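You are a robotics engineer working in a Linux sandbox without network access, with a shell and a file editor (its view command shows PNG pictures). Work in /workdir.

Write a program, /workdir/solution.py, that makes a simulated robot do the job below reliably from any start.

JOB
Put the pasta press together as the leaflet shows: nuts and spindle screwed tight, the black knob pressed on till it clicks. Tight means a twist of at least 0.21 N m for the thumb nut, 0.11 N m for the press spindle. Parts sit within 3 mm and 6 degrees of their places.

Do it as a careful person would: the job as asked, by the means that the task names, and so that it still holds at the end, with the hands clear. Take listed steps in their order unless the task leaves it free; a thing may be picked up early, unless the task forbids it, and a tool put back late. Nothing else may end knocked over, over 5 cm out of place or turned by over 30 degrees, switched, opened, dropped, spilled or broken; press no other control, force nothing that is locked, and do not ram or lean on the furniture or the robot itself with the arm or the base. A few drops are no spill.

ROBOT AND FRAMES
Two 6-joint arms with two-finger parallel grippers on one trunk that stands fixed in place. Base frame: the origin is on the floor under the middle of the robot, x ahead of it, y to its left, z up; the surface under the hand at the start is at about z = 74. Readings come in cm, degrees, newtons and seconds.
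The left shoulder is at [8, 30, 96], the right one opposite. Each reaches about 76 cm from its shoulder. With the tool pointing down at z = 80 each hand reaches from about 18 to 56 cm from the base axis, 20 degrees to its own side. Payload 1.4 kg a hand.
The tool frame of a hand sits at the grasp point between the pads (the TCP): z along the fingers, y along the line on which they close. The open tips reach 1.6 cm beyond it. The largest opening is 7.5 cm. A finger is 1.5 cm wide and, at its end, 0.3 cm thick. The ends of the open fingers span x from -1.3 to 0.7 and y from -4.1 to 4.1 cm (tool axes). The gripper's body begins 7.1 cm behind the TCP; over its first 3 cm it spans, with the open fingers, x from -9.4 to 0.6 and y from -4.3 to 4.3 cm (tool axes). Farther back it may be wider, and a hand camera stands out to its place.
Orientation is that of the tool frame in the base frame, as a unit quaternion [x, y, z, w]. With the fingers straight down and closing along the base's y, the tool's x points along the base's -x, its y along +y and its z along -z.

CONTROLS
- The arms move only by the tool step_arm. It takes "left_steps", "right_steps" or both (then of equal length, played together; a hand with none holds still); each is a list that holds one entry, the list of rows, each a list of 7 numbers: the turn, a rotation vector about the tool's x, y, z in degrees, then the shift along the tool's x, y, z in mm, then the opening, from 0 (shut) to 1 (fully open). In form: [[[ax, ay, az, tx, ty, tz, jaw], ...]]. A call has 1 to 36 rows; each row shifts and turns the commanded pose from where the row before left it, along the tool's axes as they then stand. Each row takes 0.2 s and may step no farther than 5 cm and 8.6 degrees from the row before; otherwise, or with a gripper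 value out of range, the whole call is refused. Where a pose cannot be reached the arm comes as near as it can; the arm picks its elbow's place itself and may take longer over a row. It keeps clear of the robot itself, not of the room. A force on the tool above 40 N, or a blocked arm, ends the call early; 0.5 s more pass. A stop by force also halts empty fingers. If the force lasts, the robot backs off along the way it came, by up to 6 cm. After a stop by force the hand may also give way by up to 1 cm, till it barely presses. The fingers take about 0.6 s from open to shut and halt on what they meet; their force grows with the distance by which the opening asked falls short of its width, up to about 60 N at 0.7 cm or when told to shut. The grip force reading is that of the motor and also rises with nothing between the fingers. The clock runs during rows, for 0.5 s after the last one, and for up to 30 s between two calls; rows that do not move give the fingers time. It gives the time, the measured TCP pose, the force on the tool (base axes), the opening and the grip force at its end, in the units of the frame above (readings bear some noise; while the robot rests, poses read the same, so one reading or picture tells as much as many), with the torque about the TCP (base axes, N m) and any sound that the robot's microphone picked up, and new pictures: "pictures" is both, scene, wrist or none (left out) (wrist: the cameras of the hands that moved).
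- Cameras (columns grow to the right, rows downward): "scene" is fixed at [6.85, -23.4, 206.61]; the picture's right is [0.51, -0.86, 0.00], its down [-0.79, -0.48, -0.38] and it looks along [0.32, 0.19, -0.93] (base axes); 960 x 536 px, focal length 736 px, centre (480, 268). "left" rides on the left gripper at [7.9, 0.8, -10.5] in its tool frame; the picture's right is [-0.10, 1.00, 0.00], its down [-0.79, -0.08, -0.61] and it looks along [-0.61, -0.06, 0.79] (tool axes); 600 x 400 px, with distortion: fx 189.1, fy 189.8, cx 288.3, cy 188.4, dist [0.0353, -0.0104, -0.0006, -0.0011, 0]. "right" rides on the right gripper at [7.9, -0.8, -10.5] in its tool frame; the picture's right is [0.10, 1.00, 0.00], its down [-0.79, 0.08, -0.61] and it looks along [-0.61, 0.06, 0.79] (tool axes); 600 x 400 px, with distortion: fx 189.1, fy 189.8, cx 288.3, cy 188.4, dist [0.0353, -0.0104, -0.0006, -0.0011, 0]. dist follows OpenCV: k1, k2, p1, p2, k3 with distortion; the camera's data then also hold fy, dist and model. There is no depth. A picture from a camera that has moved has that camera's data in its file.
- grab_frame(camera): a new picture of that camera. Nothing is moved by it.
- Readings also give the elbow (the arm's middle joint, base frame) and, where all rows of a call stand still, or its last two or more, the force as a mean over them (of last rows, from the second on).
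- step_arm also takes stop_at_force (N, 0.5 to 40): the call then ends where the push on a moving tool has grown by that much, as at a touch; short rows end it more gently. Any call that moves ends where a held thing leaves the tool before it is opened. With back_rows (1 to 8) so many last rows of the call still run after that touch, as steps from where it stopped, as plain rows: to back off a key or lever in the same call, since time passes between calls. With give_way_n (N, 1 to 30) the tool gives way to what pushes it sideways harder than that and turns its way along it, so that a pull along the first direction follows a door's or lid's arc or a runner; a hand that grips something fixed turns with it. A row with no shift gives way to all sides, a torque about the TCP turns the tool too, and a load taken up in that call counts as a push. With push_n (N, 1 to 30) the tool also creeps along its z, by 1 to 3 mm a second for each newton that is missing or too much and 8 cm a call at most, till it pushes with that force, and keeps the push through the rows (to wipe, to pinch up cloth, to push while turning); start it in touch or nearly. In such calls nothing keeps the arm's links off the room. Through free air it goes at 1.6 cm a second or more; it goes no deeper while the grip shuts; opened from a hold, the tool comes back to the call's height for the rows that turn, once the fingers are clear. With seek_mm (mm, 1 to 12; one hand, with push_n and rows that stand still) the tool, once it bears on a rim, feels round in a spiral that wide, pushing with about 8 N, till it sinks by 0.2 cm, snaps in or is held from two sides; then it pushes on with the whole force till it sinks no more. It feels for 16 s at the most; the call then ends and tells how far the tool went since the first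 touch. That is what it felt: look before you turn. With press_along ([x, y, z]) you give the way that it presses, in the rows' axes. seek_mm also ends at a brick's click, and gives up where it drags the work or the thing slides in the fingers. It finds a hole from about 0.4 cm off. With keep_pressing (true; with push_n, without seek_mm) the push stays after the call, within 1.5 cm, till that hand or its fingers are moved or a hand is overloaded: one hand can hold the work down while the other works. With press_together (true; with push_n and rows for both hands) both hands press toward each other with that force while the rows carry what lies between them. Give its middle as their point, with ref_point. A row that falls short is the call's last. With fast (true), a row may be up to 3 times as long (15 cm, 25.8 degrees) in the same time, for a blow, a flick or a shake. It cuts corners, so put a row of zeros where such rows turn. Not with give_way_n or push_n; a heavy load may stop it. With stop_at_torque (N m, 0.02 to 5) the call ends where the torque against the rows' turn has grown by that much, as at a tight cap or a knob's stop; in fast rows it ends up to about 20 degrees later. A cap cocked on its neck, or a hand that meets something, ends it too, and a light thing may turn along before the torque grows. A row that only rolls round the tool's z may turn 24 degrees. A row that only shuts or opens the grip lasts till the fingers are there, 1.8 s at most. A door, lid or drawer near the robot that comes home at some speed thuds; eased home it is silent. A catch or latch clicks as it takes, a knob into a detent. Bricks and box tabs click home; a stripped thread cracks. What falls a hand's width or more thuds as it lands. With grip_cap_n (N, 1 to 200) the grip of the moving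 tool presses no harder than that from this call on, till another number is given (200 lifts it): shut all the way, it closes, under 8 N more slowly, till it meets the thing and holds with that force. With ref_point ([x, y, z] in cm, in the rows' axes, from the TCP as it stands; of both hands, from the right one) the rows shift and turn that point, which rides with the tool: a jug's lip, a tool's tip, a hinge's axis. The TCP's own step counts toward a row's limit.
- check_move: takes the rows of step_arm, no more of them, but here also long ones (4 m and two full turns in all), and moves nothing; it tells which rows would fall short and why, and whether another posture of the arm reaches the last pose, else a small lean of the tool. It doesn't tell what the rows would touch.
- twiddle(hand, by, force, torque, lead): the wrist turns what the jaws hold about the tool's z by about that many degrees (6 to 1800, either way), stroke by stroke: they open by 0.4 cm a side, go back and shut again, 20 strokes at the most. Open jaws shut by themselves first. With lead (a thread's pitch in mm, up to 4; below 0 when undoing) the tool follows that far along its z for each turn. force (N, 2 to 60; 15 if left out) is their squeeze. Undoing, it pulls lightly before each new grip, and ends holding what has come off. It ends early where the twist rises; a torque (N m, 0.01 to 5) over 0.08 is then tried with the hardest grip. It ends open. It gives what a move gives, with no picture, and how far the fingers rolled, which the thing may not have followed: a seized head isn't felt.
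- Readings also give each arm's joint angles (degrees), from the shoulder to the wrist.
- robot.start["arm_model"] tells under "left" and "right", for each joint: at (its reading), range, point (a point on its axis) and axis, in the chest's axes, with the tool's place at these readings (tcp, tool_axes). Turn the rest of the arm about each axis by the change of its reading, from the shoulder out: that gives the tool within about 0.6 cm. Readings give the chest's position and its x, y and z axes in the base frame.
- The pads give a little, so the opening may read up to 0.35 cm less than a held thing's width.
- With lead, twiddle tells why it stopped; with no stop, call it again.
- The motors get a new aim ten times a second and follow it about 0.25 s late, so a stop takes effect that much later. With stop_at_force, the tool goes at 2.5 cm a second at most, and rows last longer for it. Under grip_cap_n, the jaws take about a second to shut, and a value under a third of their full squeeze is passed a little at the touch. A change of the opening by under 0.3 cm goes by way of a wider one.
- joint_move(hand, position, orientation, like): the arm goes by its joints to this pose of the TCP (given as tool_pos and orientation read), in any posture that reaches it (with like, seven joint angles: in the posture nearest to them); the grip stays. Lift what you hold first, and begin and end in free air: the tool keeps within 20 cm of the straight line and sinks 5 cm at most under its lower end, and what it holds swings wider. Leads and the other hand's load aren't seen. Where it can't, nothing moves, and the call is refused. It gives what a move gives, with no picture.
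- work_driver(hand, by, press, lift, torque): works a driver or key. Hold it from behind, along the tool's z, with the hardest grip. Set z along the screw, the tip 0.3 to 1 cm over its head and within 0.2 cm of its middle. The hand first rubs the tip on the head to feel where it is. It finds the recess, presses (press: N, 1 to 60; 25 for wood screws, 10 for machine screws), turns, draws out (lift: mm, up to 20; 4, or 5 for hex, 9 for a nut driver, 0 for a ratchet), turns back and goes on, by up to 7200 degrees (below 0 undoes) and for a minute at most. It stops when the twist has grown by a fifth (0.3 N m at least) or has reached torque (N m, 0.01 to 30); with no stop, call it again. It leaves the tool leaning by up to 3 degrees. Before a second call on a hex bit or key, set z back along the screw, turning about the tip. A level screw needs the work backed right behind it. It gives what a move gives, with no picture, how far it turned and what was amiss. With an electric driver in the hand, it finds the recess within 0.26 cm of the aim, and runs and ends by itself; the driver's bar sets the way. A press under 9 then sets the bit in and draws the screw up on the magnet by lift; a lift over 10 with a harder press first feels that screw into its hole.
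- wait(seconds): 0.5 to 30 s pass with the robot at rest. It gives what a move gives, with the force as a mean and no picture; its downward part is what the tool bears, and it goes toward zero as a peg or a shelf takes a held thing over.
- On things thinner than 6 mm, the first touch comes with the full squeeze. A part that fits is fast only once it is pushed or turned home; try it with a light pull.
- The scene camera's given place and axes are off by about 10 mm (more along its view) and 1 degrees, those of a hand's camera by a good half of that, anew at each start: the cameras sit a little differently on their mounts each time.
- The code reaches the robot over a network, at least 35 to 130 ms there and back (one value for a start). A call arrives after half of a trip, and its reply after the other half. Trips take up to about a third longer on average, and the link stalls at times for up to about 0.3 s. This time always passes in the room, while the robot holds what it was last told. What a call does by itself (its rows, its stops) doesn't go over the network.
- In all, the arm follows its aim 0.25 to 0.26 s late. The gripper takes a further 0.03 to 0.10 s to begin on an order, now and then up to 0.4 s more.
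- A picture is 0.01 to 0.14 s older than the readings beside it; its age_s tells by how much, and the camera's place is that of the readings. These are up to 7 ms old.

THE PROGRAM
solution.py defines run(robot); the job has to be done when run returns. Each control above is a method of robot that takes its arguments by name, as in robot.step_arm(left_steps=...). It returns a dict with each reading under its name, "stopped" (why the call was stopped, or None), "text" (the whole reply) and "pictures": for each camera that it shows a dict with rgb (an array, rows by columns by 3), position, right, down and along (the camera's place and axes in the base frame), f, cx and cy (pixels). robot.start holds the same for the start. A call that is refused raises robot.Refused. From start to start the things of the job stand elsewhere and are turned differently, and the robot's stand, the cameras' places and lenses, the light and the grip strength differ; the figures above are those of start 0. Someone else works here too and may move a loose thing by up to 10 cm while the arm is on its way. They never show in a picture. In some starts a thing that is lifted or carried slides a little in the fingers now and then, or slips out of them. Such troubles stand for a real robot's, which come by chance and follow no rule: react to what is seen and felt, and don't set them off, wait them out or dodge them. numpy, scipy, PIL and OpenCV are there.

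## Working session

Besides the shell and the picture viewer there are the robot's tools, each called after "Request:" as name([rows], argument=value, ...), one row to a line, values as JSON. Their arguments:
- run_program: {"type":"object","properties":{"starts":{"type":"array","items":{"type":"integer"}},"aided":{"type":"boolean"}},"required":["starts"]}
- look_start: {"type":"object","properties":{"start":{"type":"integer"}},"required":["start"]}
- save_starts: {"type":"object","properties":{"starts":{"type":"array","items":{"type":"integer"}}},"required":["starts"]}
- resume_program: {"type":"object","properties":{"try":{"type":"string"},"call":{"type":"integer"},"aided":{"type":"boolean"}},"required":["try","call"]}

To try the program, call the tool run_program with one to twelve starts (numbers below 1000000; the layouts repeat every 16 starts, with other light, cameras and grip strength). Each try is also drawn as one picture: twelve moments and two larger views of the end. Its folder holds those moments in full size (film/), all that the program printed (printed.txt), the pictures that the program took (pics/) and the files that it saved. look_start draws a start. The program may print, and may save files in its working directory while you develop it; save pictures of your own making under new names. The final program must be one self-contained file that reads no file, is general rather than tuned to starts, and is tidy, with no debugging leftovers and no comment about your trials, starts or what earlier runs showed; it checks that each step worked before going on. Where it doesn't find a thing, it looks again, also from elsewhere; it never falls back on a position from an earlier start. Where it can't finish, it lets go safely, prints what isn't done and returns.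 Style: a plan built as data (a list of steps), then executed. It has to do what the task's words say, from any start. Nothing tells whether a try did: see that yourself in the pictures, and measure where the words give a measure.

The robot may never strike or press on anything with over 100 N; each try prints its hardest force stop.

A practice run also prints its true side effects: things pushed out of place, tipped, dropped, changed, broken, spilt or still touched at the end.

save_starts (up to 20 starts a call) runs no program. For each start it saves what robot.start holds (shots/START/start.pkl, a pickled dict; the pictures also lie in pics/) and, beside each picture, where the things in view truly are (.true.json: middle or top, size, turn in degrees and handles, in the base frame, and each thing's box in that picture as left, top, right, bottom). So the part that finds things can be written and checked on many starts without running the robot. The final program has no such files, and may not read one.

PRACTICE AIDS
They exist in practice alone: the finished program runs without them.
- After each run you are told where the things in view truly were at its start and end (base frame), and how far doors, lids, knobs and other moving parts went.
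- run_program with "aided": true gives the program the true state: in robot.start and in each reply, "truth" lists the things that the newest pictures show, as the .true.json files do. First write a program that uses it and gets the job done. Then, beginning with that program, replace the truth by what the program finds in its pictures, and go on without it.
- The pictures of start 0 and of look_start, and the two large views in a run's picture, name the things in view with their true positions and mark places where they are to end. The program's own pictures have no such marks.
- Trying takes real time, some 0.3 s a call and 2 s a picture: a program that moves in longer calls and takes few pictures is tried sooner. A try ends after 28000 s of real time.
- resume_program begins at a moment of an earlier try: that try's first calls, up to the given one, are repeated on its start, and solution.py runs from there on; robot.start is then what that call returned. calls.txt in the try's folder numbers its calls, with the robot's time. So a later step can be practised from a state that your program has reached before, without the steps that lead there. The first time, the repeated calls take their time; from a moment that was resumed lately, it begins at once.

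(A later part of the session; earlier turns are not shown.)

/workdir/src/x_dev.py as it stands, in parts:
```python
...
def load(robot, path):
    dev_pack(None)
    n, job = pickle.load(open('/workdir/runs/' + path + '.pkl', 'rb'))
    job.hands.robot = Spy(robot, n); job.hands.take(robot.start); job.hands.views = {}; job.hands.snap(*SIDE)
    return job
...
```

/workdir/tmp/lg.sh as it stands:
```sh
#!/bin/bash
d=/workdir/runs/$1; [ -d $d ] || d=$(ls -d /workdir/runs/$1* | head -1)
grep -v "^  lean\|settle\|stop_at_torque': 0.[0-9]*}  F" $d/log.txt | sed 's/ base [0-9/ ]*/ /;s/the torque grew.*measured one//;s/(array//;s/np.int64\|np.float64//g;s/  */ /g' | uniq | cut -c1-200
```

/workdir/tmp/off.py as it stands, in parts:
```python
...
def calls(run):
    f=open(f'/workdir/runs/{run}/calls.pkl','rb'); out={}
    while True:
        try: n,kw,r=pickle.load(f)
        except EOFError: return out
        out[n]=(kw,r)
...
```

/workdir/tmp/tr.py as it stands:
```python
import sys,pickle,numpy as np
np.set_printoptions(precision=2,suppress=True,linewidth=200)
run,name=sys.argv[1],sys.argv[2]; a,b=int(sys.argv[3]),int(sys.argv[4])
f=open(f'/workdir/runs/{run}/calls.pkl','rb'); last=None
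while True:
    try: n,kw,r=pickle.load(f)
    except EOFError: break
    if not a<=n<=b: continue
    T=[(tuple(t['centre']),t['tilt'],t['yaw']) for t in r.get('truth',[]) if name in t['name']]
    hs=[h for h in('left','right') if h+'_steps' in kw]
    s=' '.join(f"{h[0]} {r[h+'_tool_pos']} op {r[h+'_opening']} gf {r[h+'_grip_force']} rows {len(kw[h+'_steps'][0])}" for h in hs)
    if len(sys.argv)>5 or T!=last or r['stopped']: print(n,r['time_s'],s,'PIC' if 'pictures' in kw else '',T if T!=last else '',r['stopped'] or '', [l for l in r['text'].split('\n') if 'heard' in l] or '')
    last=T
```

```bash
cd /workdir; tmp/lg.sh 029_start55 | sed -n '/== 1 /,/== 2 /p' | cut -c1-170 | tail -42;  tmp/lg.sh 029_start55 | sed -n '/== 13 /,/TROUBLE/p' | cut -c1-170 | tail -32
```

```text
 #30 look die [-15.52 3.78 -0. ] [-0. 0.] 73/93 true [-15.4 3.8 0. ] 0 -113.0
 #32 look die [-15.5 3.79 -0. ] [-0. 0.] 60/88 true [-15.4 3.8 0. ] 0 -113.0
 #34 look die [-15.47 3.79 -0. ] [-0. 0.] 55/89 true [-15.4 3.8 0. ] 0 -113.0
 pick error [-0. 0.14 0.05 0.84 0.32 0.35]
 #38 look die [-15.42 3.74 2.91] [2.5 1.2] 49/79 true [-15.4 3.8 2.9] 0 -113.0
 SLID 0.1 0.61
 #42 look die [-0.21 0.24 7.25] [-3.6 -0. ] 51/84 20/39 true [-0.2 0.2 6.9] 9 -98.0
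 #45 look die [0.15 0.16 6.81] [-3.5 0.4] 54/86 15/36 true [0.1 0.2 6.5] 9 -98.0
 #49 look die [-0.02 0.08 6.66] [-3.2 0.5] 51/75 18/38 true [-0.1 0.1 6.3] 9 -98.0
 enter [0.01 0.04 5.61] [-0.3, 0.7, -0.9]
 #51 look die [0.09 0.04 5.64] [-4.8 -0.2] 43/60 22/38 true [0. 0. 5.2] 9 -98.0
 enter [0.09 0.04 5.64] [-0.4, -0.1, -2.0]
 #54 look die [-0.05 0.02 5.46] [-6.8 0.1] 40/48 16/25 true [-0.2 0. 4.9] 10 -98.0
 #58 look die [0.08 0. 4.98] [0.3 0.2] 10/14 1/23 true [-0.1 0. 5. ] 0 -98.0
 among [((5.0), (0.36)), ((5.6), (0.33)), ((6.2), (0.31)), ((6.8), (0.01)), ((5.4), (0.14))]
 seen False [0.1 0. 4.98] [ 0.29 -0.06]
 #59 look die [ 0.08 -0.02 4.96] [0.2 0.7] 10/17 4/23 true [-0.1 0. 5. ] 0 -98.0
 among [((5.0), (0.4)), ((5.6), (0.41)), ((6.2), (0.34)), ((6.8), (0.02)), ((5.4), (0.17))]
 seen False [-0.02 -0. 5.39] [5.08 0.34]
TROUBLE the die does not rest in its place
 #60 look die [0.06 0. 4.97] [0.2 0. ] 9/20 3/22 true [-0.1 0. 5. ] 0 -98.0
 among [((5.0), (0.38)), ((5.6), (0.38)), ((6.2), (0.33)), ((6.8), (0.02)), ((5.4), (0.42))]
 seen False [0.03 0. 5.38] [5.07 0.04]
 #61 look die [0.03 0.02 4.69] [ 0.4 -0.6] 14/29 5/23 true [-0.1 0. 5. ] 0 -98.0
 among [((5.0), (0.48)), ((5.6), (0.32)), ((6.2), (0.39)), ((6.8), (0.01)), ((5.4), (0.4))]
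 seen False [ 0.02 -0.01 4.64] [1.15 0.44]
 #67 look die [ 0.02 -0.01 4.64] [1.2 0.4] 0/0 0/0 true [-0.1 0. 5. ] 0 -98.0
 #70 look die [ 0.02 -0.01 4.64] [1.1 0.4] 0/0 0/0 true [-0.1 0. 5. ] 0 -98.0
 #73 look die [ 0.02 -0.01 4.64] [1.1 0.4] 0/0 0/0 true [-0.1 0. 5. ] 0 -98.0
 find die False [ 1.8 15.49 0. ] (0.57, [0.26, 0.26], ((18), (23)))
 #76 look die [ 1.8 15.49 0. ] [0. 0.] 0/0 0/0 true [-0.1 0. 5. ] 0 -98.0
 #79 look die [ 1.8 15.49 0. ] [0. 0.] 0/0 0/0 true [-0.1 0. 5. ] 0 -98.0
 #82 look die [ 1.8 15.49 0. ] [0. 0.] 0/0 0/0 true [-0.1 0. 5. ] 0 -98.0
 #83 {} left hand out of reach, approached as far as the arm can: row 7 (row 7: joint 4 at its end (1 is at the shoulder); short by 2.8 cm and 6.0 degrees) F [-1.3, 1.5, 
 #85 look die [ 1.8 15.49 0. ] [0. 0.] 0/0 0/0 true [-0.1 0. 5. ] 0 -98.0
 find die False [ 1.76 15.49 0. ] (0.57, [0.26, 0.26], ((18), (23)))
TROUBLE the die is nowhere in sight
 #86 look die [ 0.04 -0.05 5.04] [0.1 0.4] 11/12 0/0 true [-0.1 0. 5. ] 0 -98.0
 among [((5.0), (0.67)), ((5.6), (0.67)), ((6.2), (0.64)), ((6.8), (0.28)), ((0.0), (0.0))]
 seen True [ 0.04 -0.05 5.05] [0.11 0.44]
SAVED s2 call 86 t 236.0
== 2 stand the barrel over the die
 #783 look wheel [ 14.26 -21.58 0. ] [-0. 0.] -12 351/369 true [ 14.2 -21.5 0. ] 0 -101.0
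 #785 look wheel [ 14.27 -21.58 0. ] [-0. 0.] -12 353/374 true [ 14.2 -21.5 0. ] 0 -101.0
 #787 look wheel [ 14.28 -21.58 0. ] [-0. 0.] -12 331/349 true [ 14.2 -21.5 0. ] 0 -101.0
 #789 look wheel [ 14.27 -21.51 0. ] [-0. 0.] -11 332/355 true [ 14.2 -21.5 0. ] 0 -101.0
 pick error [-0.23 -0.07 0.21 -0.46 -0.18 -0.45]
 #793 look wheel [ 14.25 -21.58 2.54] [-0.2 -0.1] -12 298/339 true [ 14.1 -21.5 2.3] 0 -102.0
 #797 look wheel [ 0.34 -0.07 23.6 ] [0.4 0.1] 50 279/333 62/82 true [ 0.4 -0.1 23.5] 0 -40.0
 #801 look wheel [-0.01 -0.08 22.83] [0.5 0.1] 50 293/346 69/84 true [ 0. -0.1 22.8] 1 -40.0
 #803 look wheel [-0.02 0.03 22.83] [0.4 0. ] 50 294/345 67/83 true [ 0. 0. 22.8] 0 -40.0
 enter [-0.01 -0.01 21.87] [3.5, 1.0, 1.2]
 #805 look wheel [-0.04 -0.02 21.82] [0.1 0.1] 50 282/339 76/94 true [ 0. 0. 21.8] 0 -40.0
 enter [-0.04 -0.02 21.82] [1.7, 0.8, -0.2]
 key 0 [-0.21 -0.09 21.3 ]
 key -4 [-0.12 -0.02 21.09]
 key -8 [-0.09 -0.05 21.05]
 key -12 [-0.01 -0.1 21.1 ]
 key -16 [ 0.01 0.02 21.08]
 key -20 [ 0.08 0.13 21.13]
 key -24 [ 0.17 0.12 21.18]
 key -28 [ 0.22 0.19 21.17]
 key -32 [ 0.32 0.21 21.26]
 key -36 [ 0.24 0.25 21.23]
 key -40 [ 0.28 0.07 21.2 ]
 key -44 [ 0.24 0.09 21.21]
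 key -48 [ 0.2 0.06 21.23]
 key -52 [ 0.18 0.02 21.28]
 key -56 [ 0.16 -0. 21.26]
 key -60 [ 0.18 -0.05 21.27]
 key -64 [ 0.19 -0.04 21.31]
 key -68 [ 0.15 -0.04 21.27]
 key -72 [ 0.15 -0.06 21.25]
TROUBLE the wheel does not slip over the hexagon
```

```bash
cd /workdir; cat tmp/mo.py; python tmp/mo.py 029_start55:58l 029_start55:58r 029_start55:86l 029_start55:49l; tmp/lg.sh 029_start55 | sed -n '/== 13 /,/== 14/p' | cut -c1-170 | tail -n +33 | head -40
```

```text
"""mo.py run:name ... -> tmp/a.png montage of overlay pictures (2 per row); name may have @x,y,w crop"""
import sys,cv2,glob,numpy as np
ims=[]
for a in sys.argv[1:]:
    run,n=a.split(':'); crop=None
    if '@' in n: n,c=n.split('@'); crop=list(map(int,c.split(',')))
    f=f'/workdir/runs/{run}/'+(n if '.' in n else f'o{int(n[:-1]):04d}{n[-1]}.jpg'); im=cv2.imread(glob.glob(f)[0])
    if crop: x,y,w=crop; im=im[max(y-w//3,0):y+w//3,max(x-w//2,0):x+w//2]
    im=cv2.resize(im,(780,520),interpolation=cv2.INTER_AREA if im.shape[1]>780 else cv2.INTER_CUBIC); cv2.putText(im,a,(5,18),0,.55,(0,255,255),1); ims.append(im)
if len(ims)%2: ims.append(ims[0]*0)
cv2.imwrite('/workdir/tmp/a.png',np.vstack([np.hstack(ims[i:i+2]) for i in range(0,len(ims),2)]))
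 key -72 [ 0.15 -0.06 21.25]
TROUBLE the wheel does not slip over the hexagon
 SLID 0.53 0.88
 #830 look wheel [-0.17 -0.48 23.27] [ 0.5 -0.4] 76 293/332 64/84 true [-0.1 -0.5 23.2] 1 -14.0
 #832 look wheel [ 0.07 -0.13 22.97] [ 0.1 -0.1] 76 299/348 64/83 true [ 0.1 -0.2 22.9] 0 -14.0
 #835 look wheel [ 0.04 -0.05 22.95] [ 0.3 -0.2] 76 294/343 63/85 true [ 0.1 -0.1 22.9] 0 -14.0
 enter [-0.03 -0.04 21.65] [-1.2, 0.2, -2.2]
 #837 look wheel [-0.02 -0.05 21.66] [-0.1 -0.2] 76 288/338 67/88 true [ 0. -0.1 21.6] 0 -14.0
 enter [-0.02 -0.05 21.66] [1.2, 0.7, -0.9]
 key 0 [-0.15 -0.06 21.27]
 key -4 [-0.03 0.02 21.17]
 key -8 [-0.01 0.04 21.18]
 key -12 [-0.02 0.02 21.2 ]
 key -16 [-0. 0.05 21.17]
 key -20 [ 0.01 0.01 21.2 ]
 key -24 [ 0.04 -0. 21.19]
 key -28 [-0.01 0.04 20.11]
 #847 look wheel [-0. -0.08 19.03] [-0.3 0.1] 48 231/271 87/99 true [ 0. -0.1 19. ] 0 -42.0
 play -2 0.04 34.96 [('hand wheel', -44.0), ('press spindle', -49.0)]
 play -4 0.01 33.42 [('hand wheel', -45.0), ('press spindle', -49.0)]
 play -6 0.02 31.29 [('hand wheel', -47.0), ('press spindle', -49.0)]
 play -8 0.06 29.08 [('hand wheel', -50.0), ('press spindle', -49.0)]
 play -10 0.04 27.1 [('hand wheel', -51.0), ('press spindle', -49.0)]
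 play -12 0.06 25.17 [('hand wheel', -53.0), ('press spindle', -49.0)]
 play -14 0.02 23.36 [('hand wheel', -55.0), ('press spindle', -49.0)]
 play -16 0.06 21.2 [('hand wheel', -57.0), ('press spindle', -49.0)]
 play -18 0.14 19.68 [('hand wheel', -58.0), ('press spindle', -49.0)]
 play -20 0.08 17.69 [('hand wheel', -58.0), ('press spindle', -49.0)]
 #862 look wheel [ 0.03 -0.02 19.03] [-0.3 -0.1] 41 240/282 99/117 true [ 0.1 0. 19. ] 0 -49.0
 among [((19.0), (0.84)), ((19.6), (0.83)), ((20.2), (0.18)), ((20.8), (0.08)), ((21.4), (0.04)), ((22.0), (0.04)), ((22.6), (0.03)), ((19.0), (0.84))]
 seen True [ 0.03 -0.02 19.03] [-0.37 -0.1 ]
SAVED s14 call 862 t 2039.9
== 14 press the knob on
```

View /workdir/tmp/a.png

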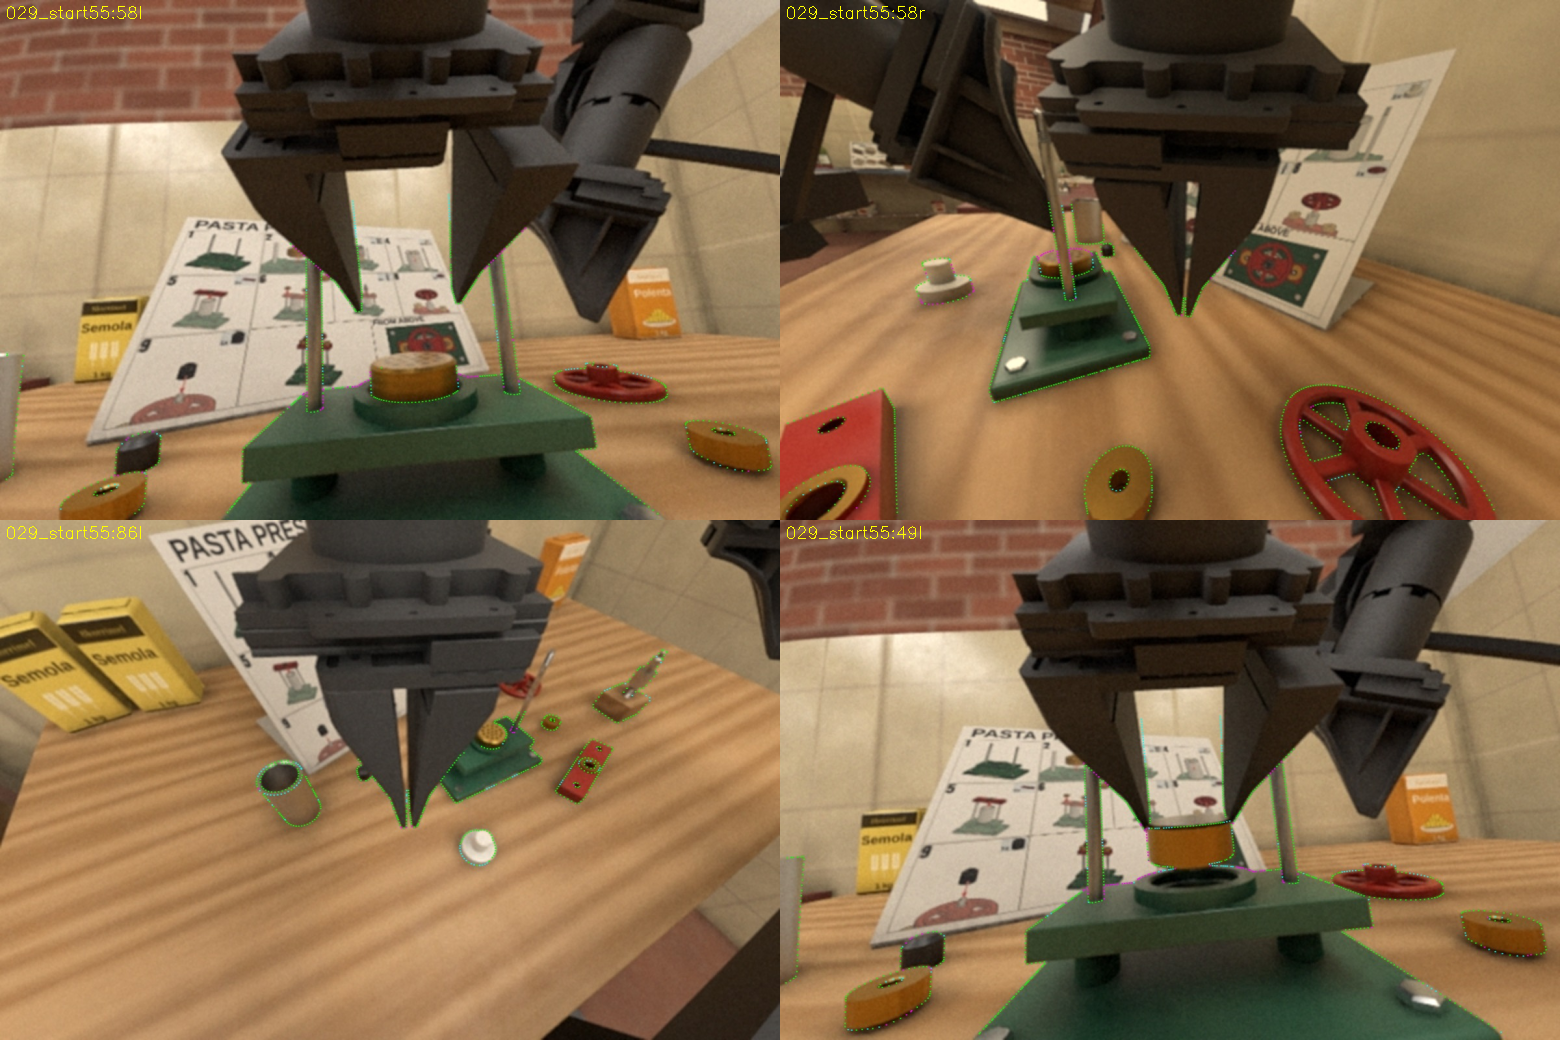

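```bash
cd /workdir; python tmp/mo.py 029_start55:58l@640,560,400 029_start55:58r@440,400,300
```

```text
(no output)
```

View /workdir/tmp/a.png

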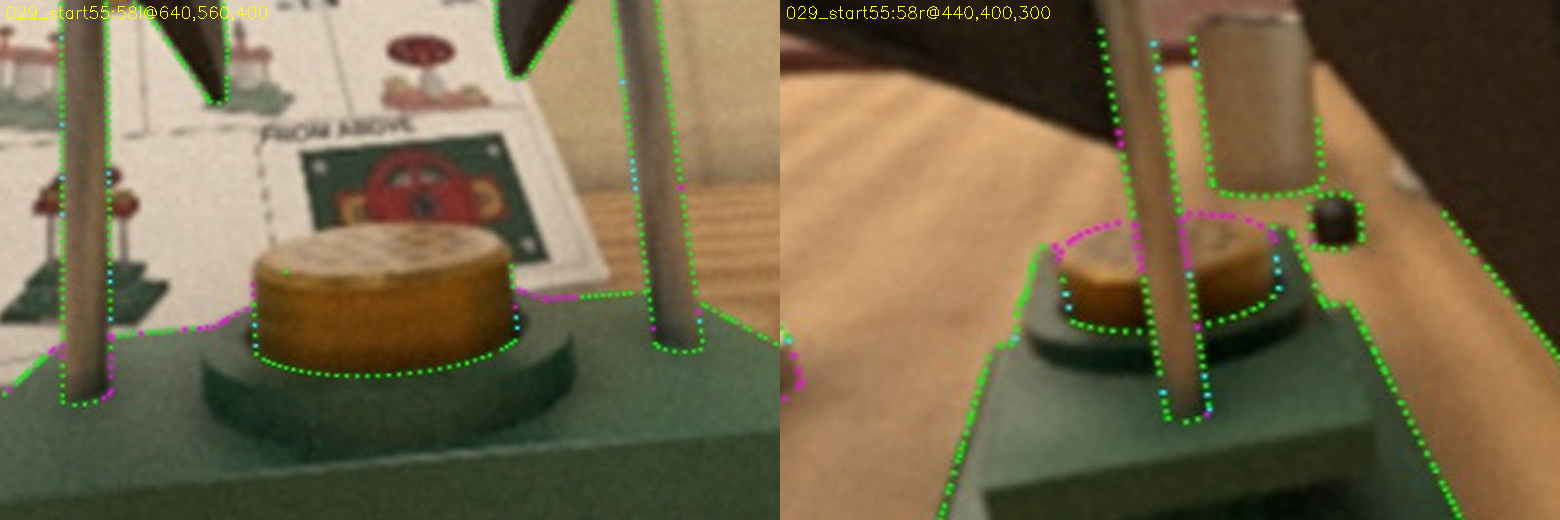

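```bash
cd /workdir; python - <<'E'
import pickle
f=open('runs/029_start55/calls.pkl','rb')
while True:
    try: n,kw,r=pickle.load(f)
    except EOFError: break
    if 805<=n<=828: print(n,r['right_tool_pos'],r['right_contact_force'],r['right_ft_torque'],r['right_opening'])
E
for s in 48 49 50 51 52 53 57 60 61 63; do echo $s $(grep " key " runs/029_start$s/log.txt | sed 's/.*key \([-0-9]*\) .* \([0-9.]*\) *\]/\1:\2/' | tr '\n' ' ') $(grep -m1 " play" runs/029_start$s/log.txt | cut -d'[' -f2); done;  tmp/lg.sh 029_start57 | sed -n '/== 4 /,/== 5/p' | cut -c1-170 | tail -n +9
```

```text
805 [49.66, -5.21, 100.08] [1.7, 0.8, -0.2] [-0.01, 0.03, 0.02] 2.76
806 [49.47, -5.3, 99.55] [0.6, 0.2, 1.7] [0.0, 0.02, 0.01] 2.76
807 [49.51, -5.24, 99.31] [0.0, -1.6, 3.3] [-0.03, 0.01, 0.28] 2.5
808 [49.51, -5.22, 99.26] [-0.3, -2.5, 2.8] [-0.06, 0.0, 0.79] 2.52
809 [49.52, -5.25, 99.28] [-0.1, -3.6, -0.2] [-0.08, -0.1, 1.11] 2.55
810 [49.5, -5.07, 99.24] [-0.2, -1.4, 3.4] [-0.12, 0.03, 0.94] 2.65
811 [49.52, -4.92, 99.27] [-1.3, -2.5, 1.2] [-0.08, -0.04, 0.83] 2.7
812 [49.55, -4.93, 99.31] [-0.3, -1.8, 0.2] [-0.07, -0.07, 0.76] 2.78
813 [49.57, -4.81, 99.28] [-0.1, -0.6, 3.0] [-0.06, -0.03, 0.7] 2.81
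814 [49.6, -4.76, 99.34] [2.4, -0.3, 1.2] [-0.04, -0.04, 0.63] 2.86
815 [49.49, -4.67, 99.29] [1.8, 1.1, 4.7] [-0.1, 0.03, 0.45] 2.86
816 [49.51, -4.78, 99.23] [1.2, 0.0, 1.4] [-0.04, -0.04, 0.35] 2.86
817 [49.44, -4.68, 99.21] [0.9, 0.1, 2.5] [-0.04, -0.01, 0.18] 2.81
818 [49.39, -4.66, 99.2] [-1.0, -1.0, 0.9] [0.05, -0.06, 0.07] 2.81
819 [49.36, -4.64, 99.21] [0.0, -1.0, 0.8] [0.03, -0.03, 0.02] 2.81
820 [49.32, -4.57, 99.14] [0.7, 0.2, 0.4] [0.02, -0.05, 0.01] 2.81
821 [49.35, -4.55, 99.1] [-0.2, -0.7, 0.5] [0.02, -0.04, 0.01] 2.81
822 [49.36, -4.48, 99.1] [1.0, 0.2, 0.9] [0.03, -0.04, 0.01] 2.81
823 [49.33, -4.4, 99.0] [-1.8, -2.2, -0.4] [0.01, -0.03, -0.02] 2.81
824 [49.35, -4.33, 98.92] [-1.4, -2.2, 0.7] [0.05, -0.03, -0.01] 2.81
825 [49.44, -4.35, 101.62] [2.2, 1.1, 0.5] [-0.04, 0.0, 0.03] 2.81
826 [49.47, -4.39, 101.59] [0.2, 0.5, -0.4] [-0.03, -0.01, 0.02] 2.81
827 [49.54, -4.45, 102.85] [-1.7, -1.7, -1.9] [-0.01, -0.01, -0.02] 2.81
828 [49.65, -5.47, 103.5] [-1.4, -1.1, -1.4] [-0.01, -0.02, -0.01] 2.81
48 0:21.12 -4:21.01 -8:20.28 ('hand wheel', -47.0), ('press spindle', -49.0)]
49 0:21.12 -4:21.16 -8:21.17 -12:21.14 -16:20.13 ('hand wheel', -46.0), ('press spindle', -49.0)]
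50 0:20.46 ('hand wheel', -58.0), ('press spindle', -50.0)]
51 0:21.21 -4:21.24 -8:21.24 -12:21.25 -16:21.24 -20:21.22 -24: -28:20.47 ('hand wheel', -49.0), ('press spindle', -51.0)]
52 0:20.21 ('hand wheel', -57.0), ('press spindle', -51.0)]
53 0:21.19 -4:21.18 -8:21.16 -12:21.17 -16:20.35 ('hand wheel', -46.0), ('press spindle', -50.0)]
57 0: -4:21.17 -8:21.18 -12:21.18 -16:21.16 -20:20.84 ('hand wheel', -44.0), ('press spindle', -49.0)]
60 0:21.14 -4:21.16 -8:20.54 ('hand wheel', -46.0), ('press spindle', -50.0)]
61 0:20.09 ('hand wheel', -54.0), ('press spindle', -52.0)]
63 0:21.26 -4:21.13 -8:21.12 -12:20.92 -16:20.39 ('hand wheel', -48.0), ('press spindle', -50.0)]
 #125 look yoke [ 0.17 0.16 19.21] [-0.5 0.4] 0 119/132 99/131 true [ 0.2 0.1 19.2] 1 -89.0
 #129 look yoke [-0. -0.08 18.06] [-0. 0.3] 0 113/127 102/141 true [ 0. -0.1 18.1] 0 -90.0
 #131 look yoke [ 0.04 0.02 18.09] [-0. -0.] 0 113/131 99/132 true [ 0.1 0. 18.1] 0 -90.0
 enter [ 0.06 -0.13 17.14] [0.4, 0.1, -1.5]
 #133 look yoke [ 0.02 -0.02 17.11] [-0.1 -0. ] 0 113/134 108/136 true [ 0. 0. 17.2] 0 -90.0
 enter [ 0.02 -0.02 17.11] [-0.7, 0.7, -1.2]
 #135 look yoke [ 0.08 0.04 16. ] [-0.8 -0.4] 0 90/126 92/125 true [ 0.1 0. 16. ] 1 -90.0
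 #137 look yoke [ 0.08 0.04 15.97] [-1.1 -0.1] 0 80/114 96/125 true [ 0.1 0. 16. ] 1 -90.0
 #139 look yoke [ 0.08 0.05 15.96] [-0.8 -0.2] 0 89/113 98/123 true [ 0.1 0. 16. ] 1 -90.0
 #141 look yoke [ 0.08 0.06 15.96] [-1.1 -0.2] 0 61/79 96/122 true [ 0.1 0. 16. ] 1 -90.0
TROUBLE the yoke sticks on its way down
 #147 look yoke [ 0.01 -0.1 18.87] [-0.1 0.5] 0 65/81 97/128 true [ 0.1 -0.2 18.8] 1 -90.0
 #149 look yoke [ 0.04 0.01 18.18] [-0.2 -0.1] 0 65/80 97/130 true [ 0.1 -0.1 18.2] 0 -90.0
 enter [ 0.03 -0.05 17.13] [0.2, -0.4, -0.6]
 #151 look yoke [ 0.02 -0.03 17.11] [ 0.1 -0.1] 0 59/78 97/133 true [ 0. -0.1 17.1] 0 -90.0
 enter [ 0.02 -0.03 17.11] [-0.2, 0.1, -1.8]
 #153 look yoke [ 0.06 0.01 14.16] [-0.1 -0.2] 0 64/82 81/103 true [ 0.1 0. 14.2] 0 -90.0
 #157 look yoke [ 0.04 -0.01 14.17] [ 0.1 -0.2] 0 108/151 116/141 true [ 0.1 0. 14.2] 0 -90.0
 among [((14.2), (0.77)), ((14.8), (0.75)), ((15.4), (0.17)), ((16.0), (0.02)), ((16.6), (0.01)), ((17.2), (0.0)), ((17.8), (0.0)), ((14.1), (0.78))]
 seen True [ 0.04 -0.02 14.17] [ 0.05 -0.17]
SAVED s5 call 157 t 396.4
== 5 set the left nut on its post
```

```bash
cd /workdir; for a in "028_start33 nut 536 560" "028_start40 nut 524 545" "028_start42 nut 535 560" "029_start50 nut 140 175" "029_start51 nut 346 392" "029_start55 nut 386 402" "029_start55 knob 876 895"; do echo "-- $a"; python tmp/tr.py $a | sed 's/ op [0-9.]* gf [0-9.]* rows [0-9]*//g; s/; the commanded.*one//' | cut -c1-210 | head -9; done
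```

```text
-- 028_start33 nut 536 560
536 1154.2 r [50.04, -10.78, 93.16]  [((50.0, 0.2, 90.8), 0, 142.0), ((50.0, -10.2, 90.8), 0, -48.0)]  
537 1155.1 r [49.82, -10.93, 93.3]  [((50.0, 0.2, 90.8), 0, 142.0), ((50.0, -10.2, 90.8), 0, -45.0)]  
540 1158.1 r [49.48, -11.07, 93.52]  [((50.0, 0.2, 90.8), 0, 142.0), ((50.0, -10.2, 90.8), 0, -46.0)]  
541 1159.3 r [49.11, -11.48, 94.35]  [((50.0, 0.2, 90.8), 0, 142.0), ((50.0, -10.2, 90.8), 0, -39.0)] stopped in row 2 (right hand): the held thing left the tool 
-- 028_start40 nut 524 545
524 1329.0 r [48.29, -23.62, 76.26]  [((50.0, 0.2, 90.8), 0, -119.0), ((48.8, -23.6, 74.8), 0, -106.0)]  
525 1330.8 r [48.23, -23.71, 79.07]  [((50.0, 0.2, 90.8), 0, -119.0), ((48.7, -23.6, 77.5), 0, -106.0)]  
527 1335.2 l [52.26, 9.59, 92.68]  [((50.0, 0.2, 90.8), 0, -119.0), ((48.7, -23.6, 77.6), 0, -106.0)]  
528 1338.2 r [47.05, -11.82, 98.85]  [((50.0, 0.2, 90.8), 0, -119.0), ((49.4, -17.9, 74.8), 0, -97.0)] stopped in row 11 (right hand): the held thing left the tool ['heard: thud']
-- 028_start42 nut 535 560
535 1240.3 r [49.81, -11.06, 92.4]  [((50.0, 0.2, 90.8), 0, 128.0), ((50.0, -10.2, 90.8), 0, -13.0)]  
536 1241.3 r [49.7, -10.96, 92.41]   stopped in row 2 (right hand): the torque grew by the amount asked 
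537 1244.4 r [48.81, -11.1, 92.49]   stopped in row 9 (right hand): the torque grew by the amount asked 
538 1246.0 r [48.56, -11.03, 92.5]  [((50.0, 0.2, 90.8), 0, 128.0), ((50.0, -10.2, 90.8), 0, -14.0)]  
539 1247.2 r [46.91, -11.46, 91.68]   stopped in row 2 (right hand): the held thing left the tool 
551 1259.8 r [46.32, -8.18, 88.94]  [((50.0, 0.2, 90.8), 0, 129.0), ((50.0, -10.2, 90.8), 0, -14.0)]  
552 1260.8 r [46.32, -8.06, 88.86]  [((50.0, 0.2, 90.8), 0, 129.0), ((50.0, -10.2, 90.8), 0, -13.0)]  
558 1272.0 r [50.25, -10.68, 92.83]  [((50.0, 0.2, 90.8), 0, 130.0), ((50.0, -10.2, 90.8), 0, -13.0)]  
-- 029_start50 nut 140 175
140 357.2 r [49.76, -5.61, 93.48]  [((61.3, 6.2, 74.8), 0, -121.0), ((50.5, -23.2, 74.8), 0, -83.0)]  
154 400.9 l [60.85, 6.33, 76.67]  [((61.4, 6.3, 74.8), 0, -121.0), ((50.5, -23.2, 74.8), 0, -83.0)]  
155 402.6 l [61.14, 6.37, 79.61]  [((61.3, 6.4, 74.8), 0, -127.0), ((50.5, -23.2, 74.8), 0, -83.0)]  
156 403.6 l [61.17, 6.36, 79.72]   stopped in row 1 (left hand): the held thing left the tool 
-- 029_start51 nut 346 392
346 875.5 l [46.42, 8.33, 93.04]  [((50.0, 0.2, 90.8), 0, -88.0), ((50.2, -19.0, 77.7), 0, -97.0)]  
347 877.0 r [49.78, -21.0, 79.19]  [((50.0, 0.2, 90.8), 0, -88.0), ((49.8, -20.8, 78.2), 1, -97.0)]  
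348 879.0 r [50.25, -18.49, 92.26]  [((50.0, 0.2, 90.8), 0, -88.0), ((50.0, -20.0, 74.8), 0, -97.0)] stopped in row 7 (right hand): the held thing left the tool 
371 922.4 r [49.44, -20.24, 75.27]  [((50.0, 0.2, 90.8), 0, -88.0), ((50.0, -20.1, 74.8), 0, -97.0)]  
372 924.2 r [49.52, -20.41, 78.13]  [((50.0, 0.2, 90.8), 0, -88.0), ((50.0, -20.1, 77.6), 0, -97.0)]  
374 928.8 l [46.68, 8.53, 93.48]  [((50.0, 0.2, 90.8), 0, -88.0), ((50.1, -20.1, 77.7), 0, -97.0)]  
375 930.0 r [49.27, -20.88, 78.6]  [((50.0, 0.2, 90.8), 0, -88.0), ((49.8, -20.5, 78.1), 0, -97.0)]  
376 933.0 r [48.71, -11.61, 96.91]  [((50.0, 0.2, 90.8), 0, -88.0), ((48.9, -16.4, 74.8), 0, -91.0)] stopped in row 11 (right hand): the held thing left the tool ['heard: thud']
-- 029_start55 nut 386 402
386 943.2 r [50.84, -22.52, 79.91] PIC [((50.0, 0.2, 90.8), 0, -160.0), ((51.0, -22.6, 77.4), 0, -61.0)]  
387 948.8 l [41.34, 7.28, 95.18]  [((50.0, 0.2, 90.8), 0, -160.0), ((51.0, -22.6, 77.5), 1, -61.0)]  
388 951.4 r [49.55, -15.73, 95.82]  [((50.0, 0.2, 90.8), 0, -160.0), ((51.1, -22.5, 74.8), 0, -59.0)] stopped in row 9 (right hand): the held thing left the tool 
-- 029_start55 knob 876 895
876 2083.9 l [56.41, 14.97, 78.04]  [((56.8, 14.6, 78.0), 0, -86.0)]  
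877 2084.8 l [56.42, 14.91, 78.09] PIC [((56.8, 14.6, 78.1), 0, -86.0)]  
878 2087.7 r [48.44, -20.51, 96.87]  [((56.9, 14.6, 78.1), 0, -86.0)]  
879 2090.7 l [55.32, 7.82, 98.56]  [((57.2, 14.6, 75.0), 0, -79.0)] stopped in row 11 (left hand): the held thing left the tool ['heard: thud']
```

```bash
cd /workdir; cat tmp/fake.py; cp -r src old/src_029
```

```text
"""offline planning test: fake robot, perfect knowledge"""
import sys,json,os,traceback
os.environ['OMP_NUM_THREADS']='1'
exec(open('/workdir/tmp/off.py').read())
VERB=len(sys.argv)>2
m.note=(lambda *a:print(*a)) if VERB else (lambda *a:None)
class Fake:
    class Refused(Exception): pass
    def __init__(s,S):
        s.start=pickle.load(open(f'/workdir/shots/{S}/start.pkl','rb')); s.r={k:v for k,v in s.start.items()}; s.n=0; s.t=0
        s.T={h:frame(Rotation.from_quat(s.r[h+'_orientation']).as_matrix(),s.r[h+'_tool_pos']) for h in SIDE}; s.worst=99
    def step_arm(s,**kw):
        s.n+=1; r=dict(s.r); r['stopped']=None; r['text']='heard: snap'
        for h in SIDE:
            for row in kw.get(h+'_steps',[[]])[0]:
                s.T[h]=s.T[h]@twist(np.r_[np.radians(row[:3]),np.array(row[3:6])/10]); s.t+=0.2
                held=s.w.held(h)
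                r[h+'_opening']=max(row[6]*7.5,getattr(s,'width',0) if row[6]==0 else 0)
                q=inverse(h,s.T[h]); mg=min((q - JOINT_RANGE[:, 0]).min(), (JOINT_RANGE[:, 1] - q).min())
                s.worst=min(s.worst,mg)
                if mg<0.5 and VERB: print('  LIMIT',h,q.round(1),[f.name for f in traceback.extract_stack()[-7:-2]])
            r[h+'_tool_pos']=s.T[h][:3,3]; r[h+'_orientation']=Rotation.from_matrix(s.T[h][:3,:3]).as_quat(); r[h+'_joint angles']=np.insert(inverse(h,s.T[h]),2,0)
        s.r=r; return r
class V:
    def __init__(s,arm): s.arm=arm
    support={}
m.agreement=lambda *a:1
SetDown.seen_seated=DropIn.seen_seated=lambda *a:True
def look(self,*hands,**k):
    self.hands.robot.n+=1; self.hands.robot.pics=getattr(self.hands.robot,'pics',0)+len(hands)
    return [V(self.world.arms[h]) for h in hands]
Eyes.look=look
def shut(self):
    self.hands.robot.width=self.grip.width; self.hands.set_jaw(self.hand,0.0)
Task.shut=shut
Task.twist_felt=lambda self: 0.07+(0.5 if self.height<self.spec.seat else 0)
if VERB:
    def tinit(s,*a): Exception.__init__(s,*a); print('  RAISE',a,[(f.name,f.lineno) for f in traceback.extract_stack()[-6:-1]])
    Trouble.__init__=tinit
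m.dev_key=lambda *a:None
def layout(S,jitter=None):
    T={}
    for c in ('scene','left','right'):
        for t in json.load(open(f'/workdir/shots/{S}/pics/000_{c}.true.json'))['things']: T[(t['name'],tuple(t['centre']))]=t
    T=list(T.values()); names=[t['name'] for t in T]
    if 'press spindle' not in names: T.append(dict(name='press spindle',centre=[48.5,-38,80],yaw=-90,foot_top_z=[74.8,0]))
    if 'leaflet' not in names: T.append(dict(name='leaflet',centre=[77,-5,80],yaw=-90,foot_top_z=[74,0]))
    return T
def make(S,things=None):
    f=Fake(S); w=World(THINGS); f.w=w; h=Hands(f,w); f.hands=h; e=Eyes(h)
    B=np.array([50,0 if S==13 else -5,74.])
    w.trunk.local=frame(p=-B); w.things['base'].known=True
    for a in w.arms.values(): a.tied=True
    T=things or layout(S); nuts=sorted([t for t in T if t['name']=='thumb nut'],key=lambda t:-t['centre'][1])
    for name,th in w.things.items():
        if th.kind in TRUE:
            t=nuts[name!='left nut'] if th.kind=='nut' else [t for t in T if t['name']==TRUE[th.kind]][0]
            th.put(frame(turn('z',t['yaw']+90),np.r_[t['centre'][:2],t['foot_top_z'][0]]-B),0,0); th.known=True
    st=w.things['stand']; st.known=True; st.put(frame(p=w.things['spindle'].pose[:3,3]*[1,1,0]),0,0)
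    t=[t for t in T if t['name']=='leaflet'][0]; L=w.things['leaflet']; L.known=True
    L.put(frame(turn('z',t['yaw']+90),np.r_[t['centre'][:2],74]-B)@frame(p=(-9.5,0,0)),0,0)
    for hand in SIDE: h.follow(hand,[inverse(hand,station(hand,*LOOKOUTS[-1]))])
    return f,e
if __name__=='__main__':
  for S in map(int,sys.argv[1].split(',')):
    f,e=make(S); t0=time.time(); out=[]
    for i,step in list(enumerate(PLAN))[1:]:
        task=step.task(e,step); t1=time.time(); m.note('==',step.words)
        ok=accomplish(task,step.words); out.append(f'{i}:{(task.hand or "-")[0]}{time.time()-t1:.0f}')
        if not ok: print('FAILED',step.words); break
    print(S,'calls',f.n,'pics',f.pics,'robot s',round(f.t),'cpu',round(time.time()-t0),'margin',round(f.worst,1),*out,flush=True)
```

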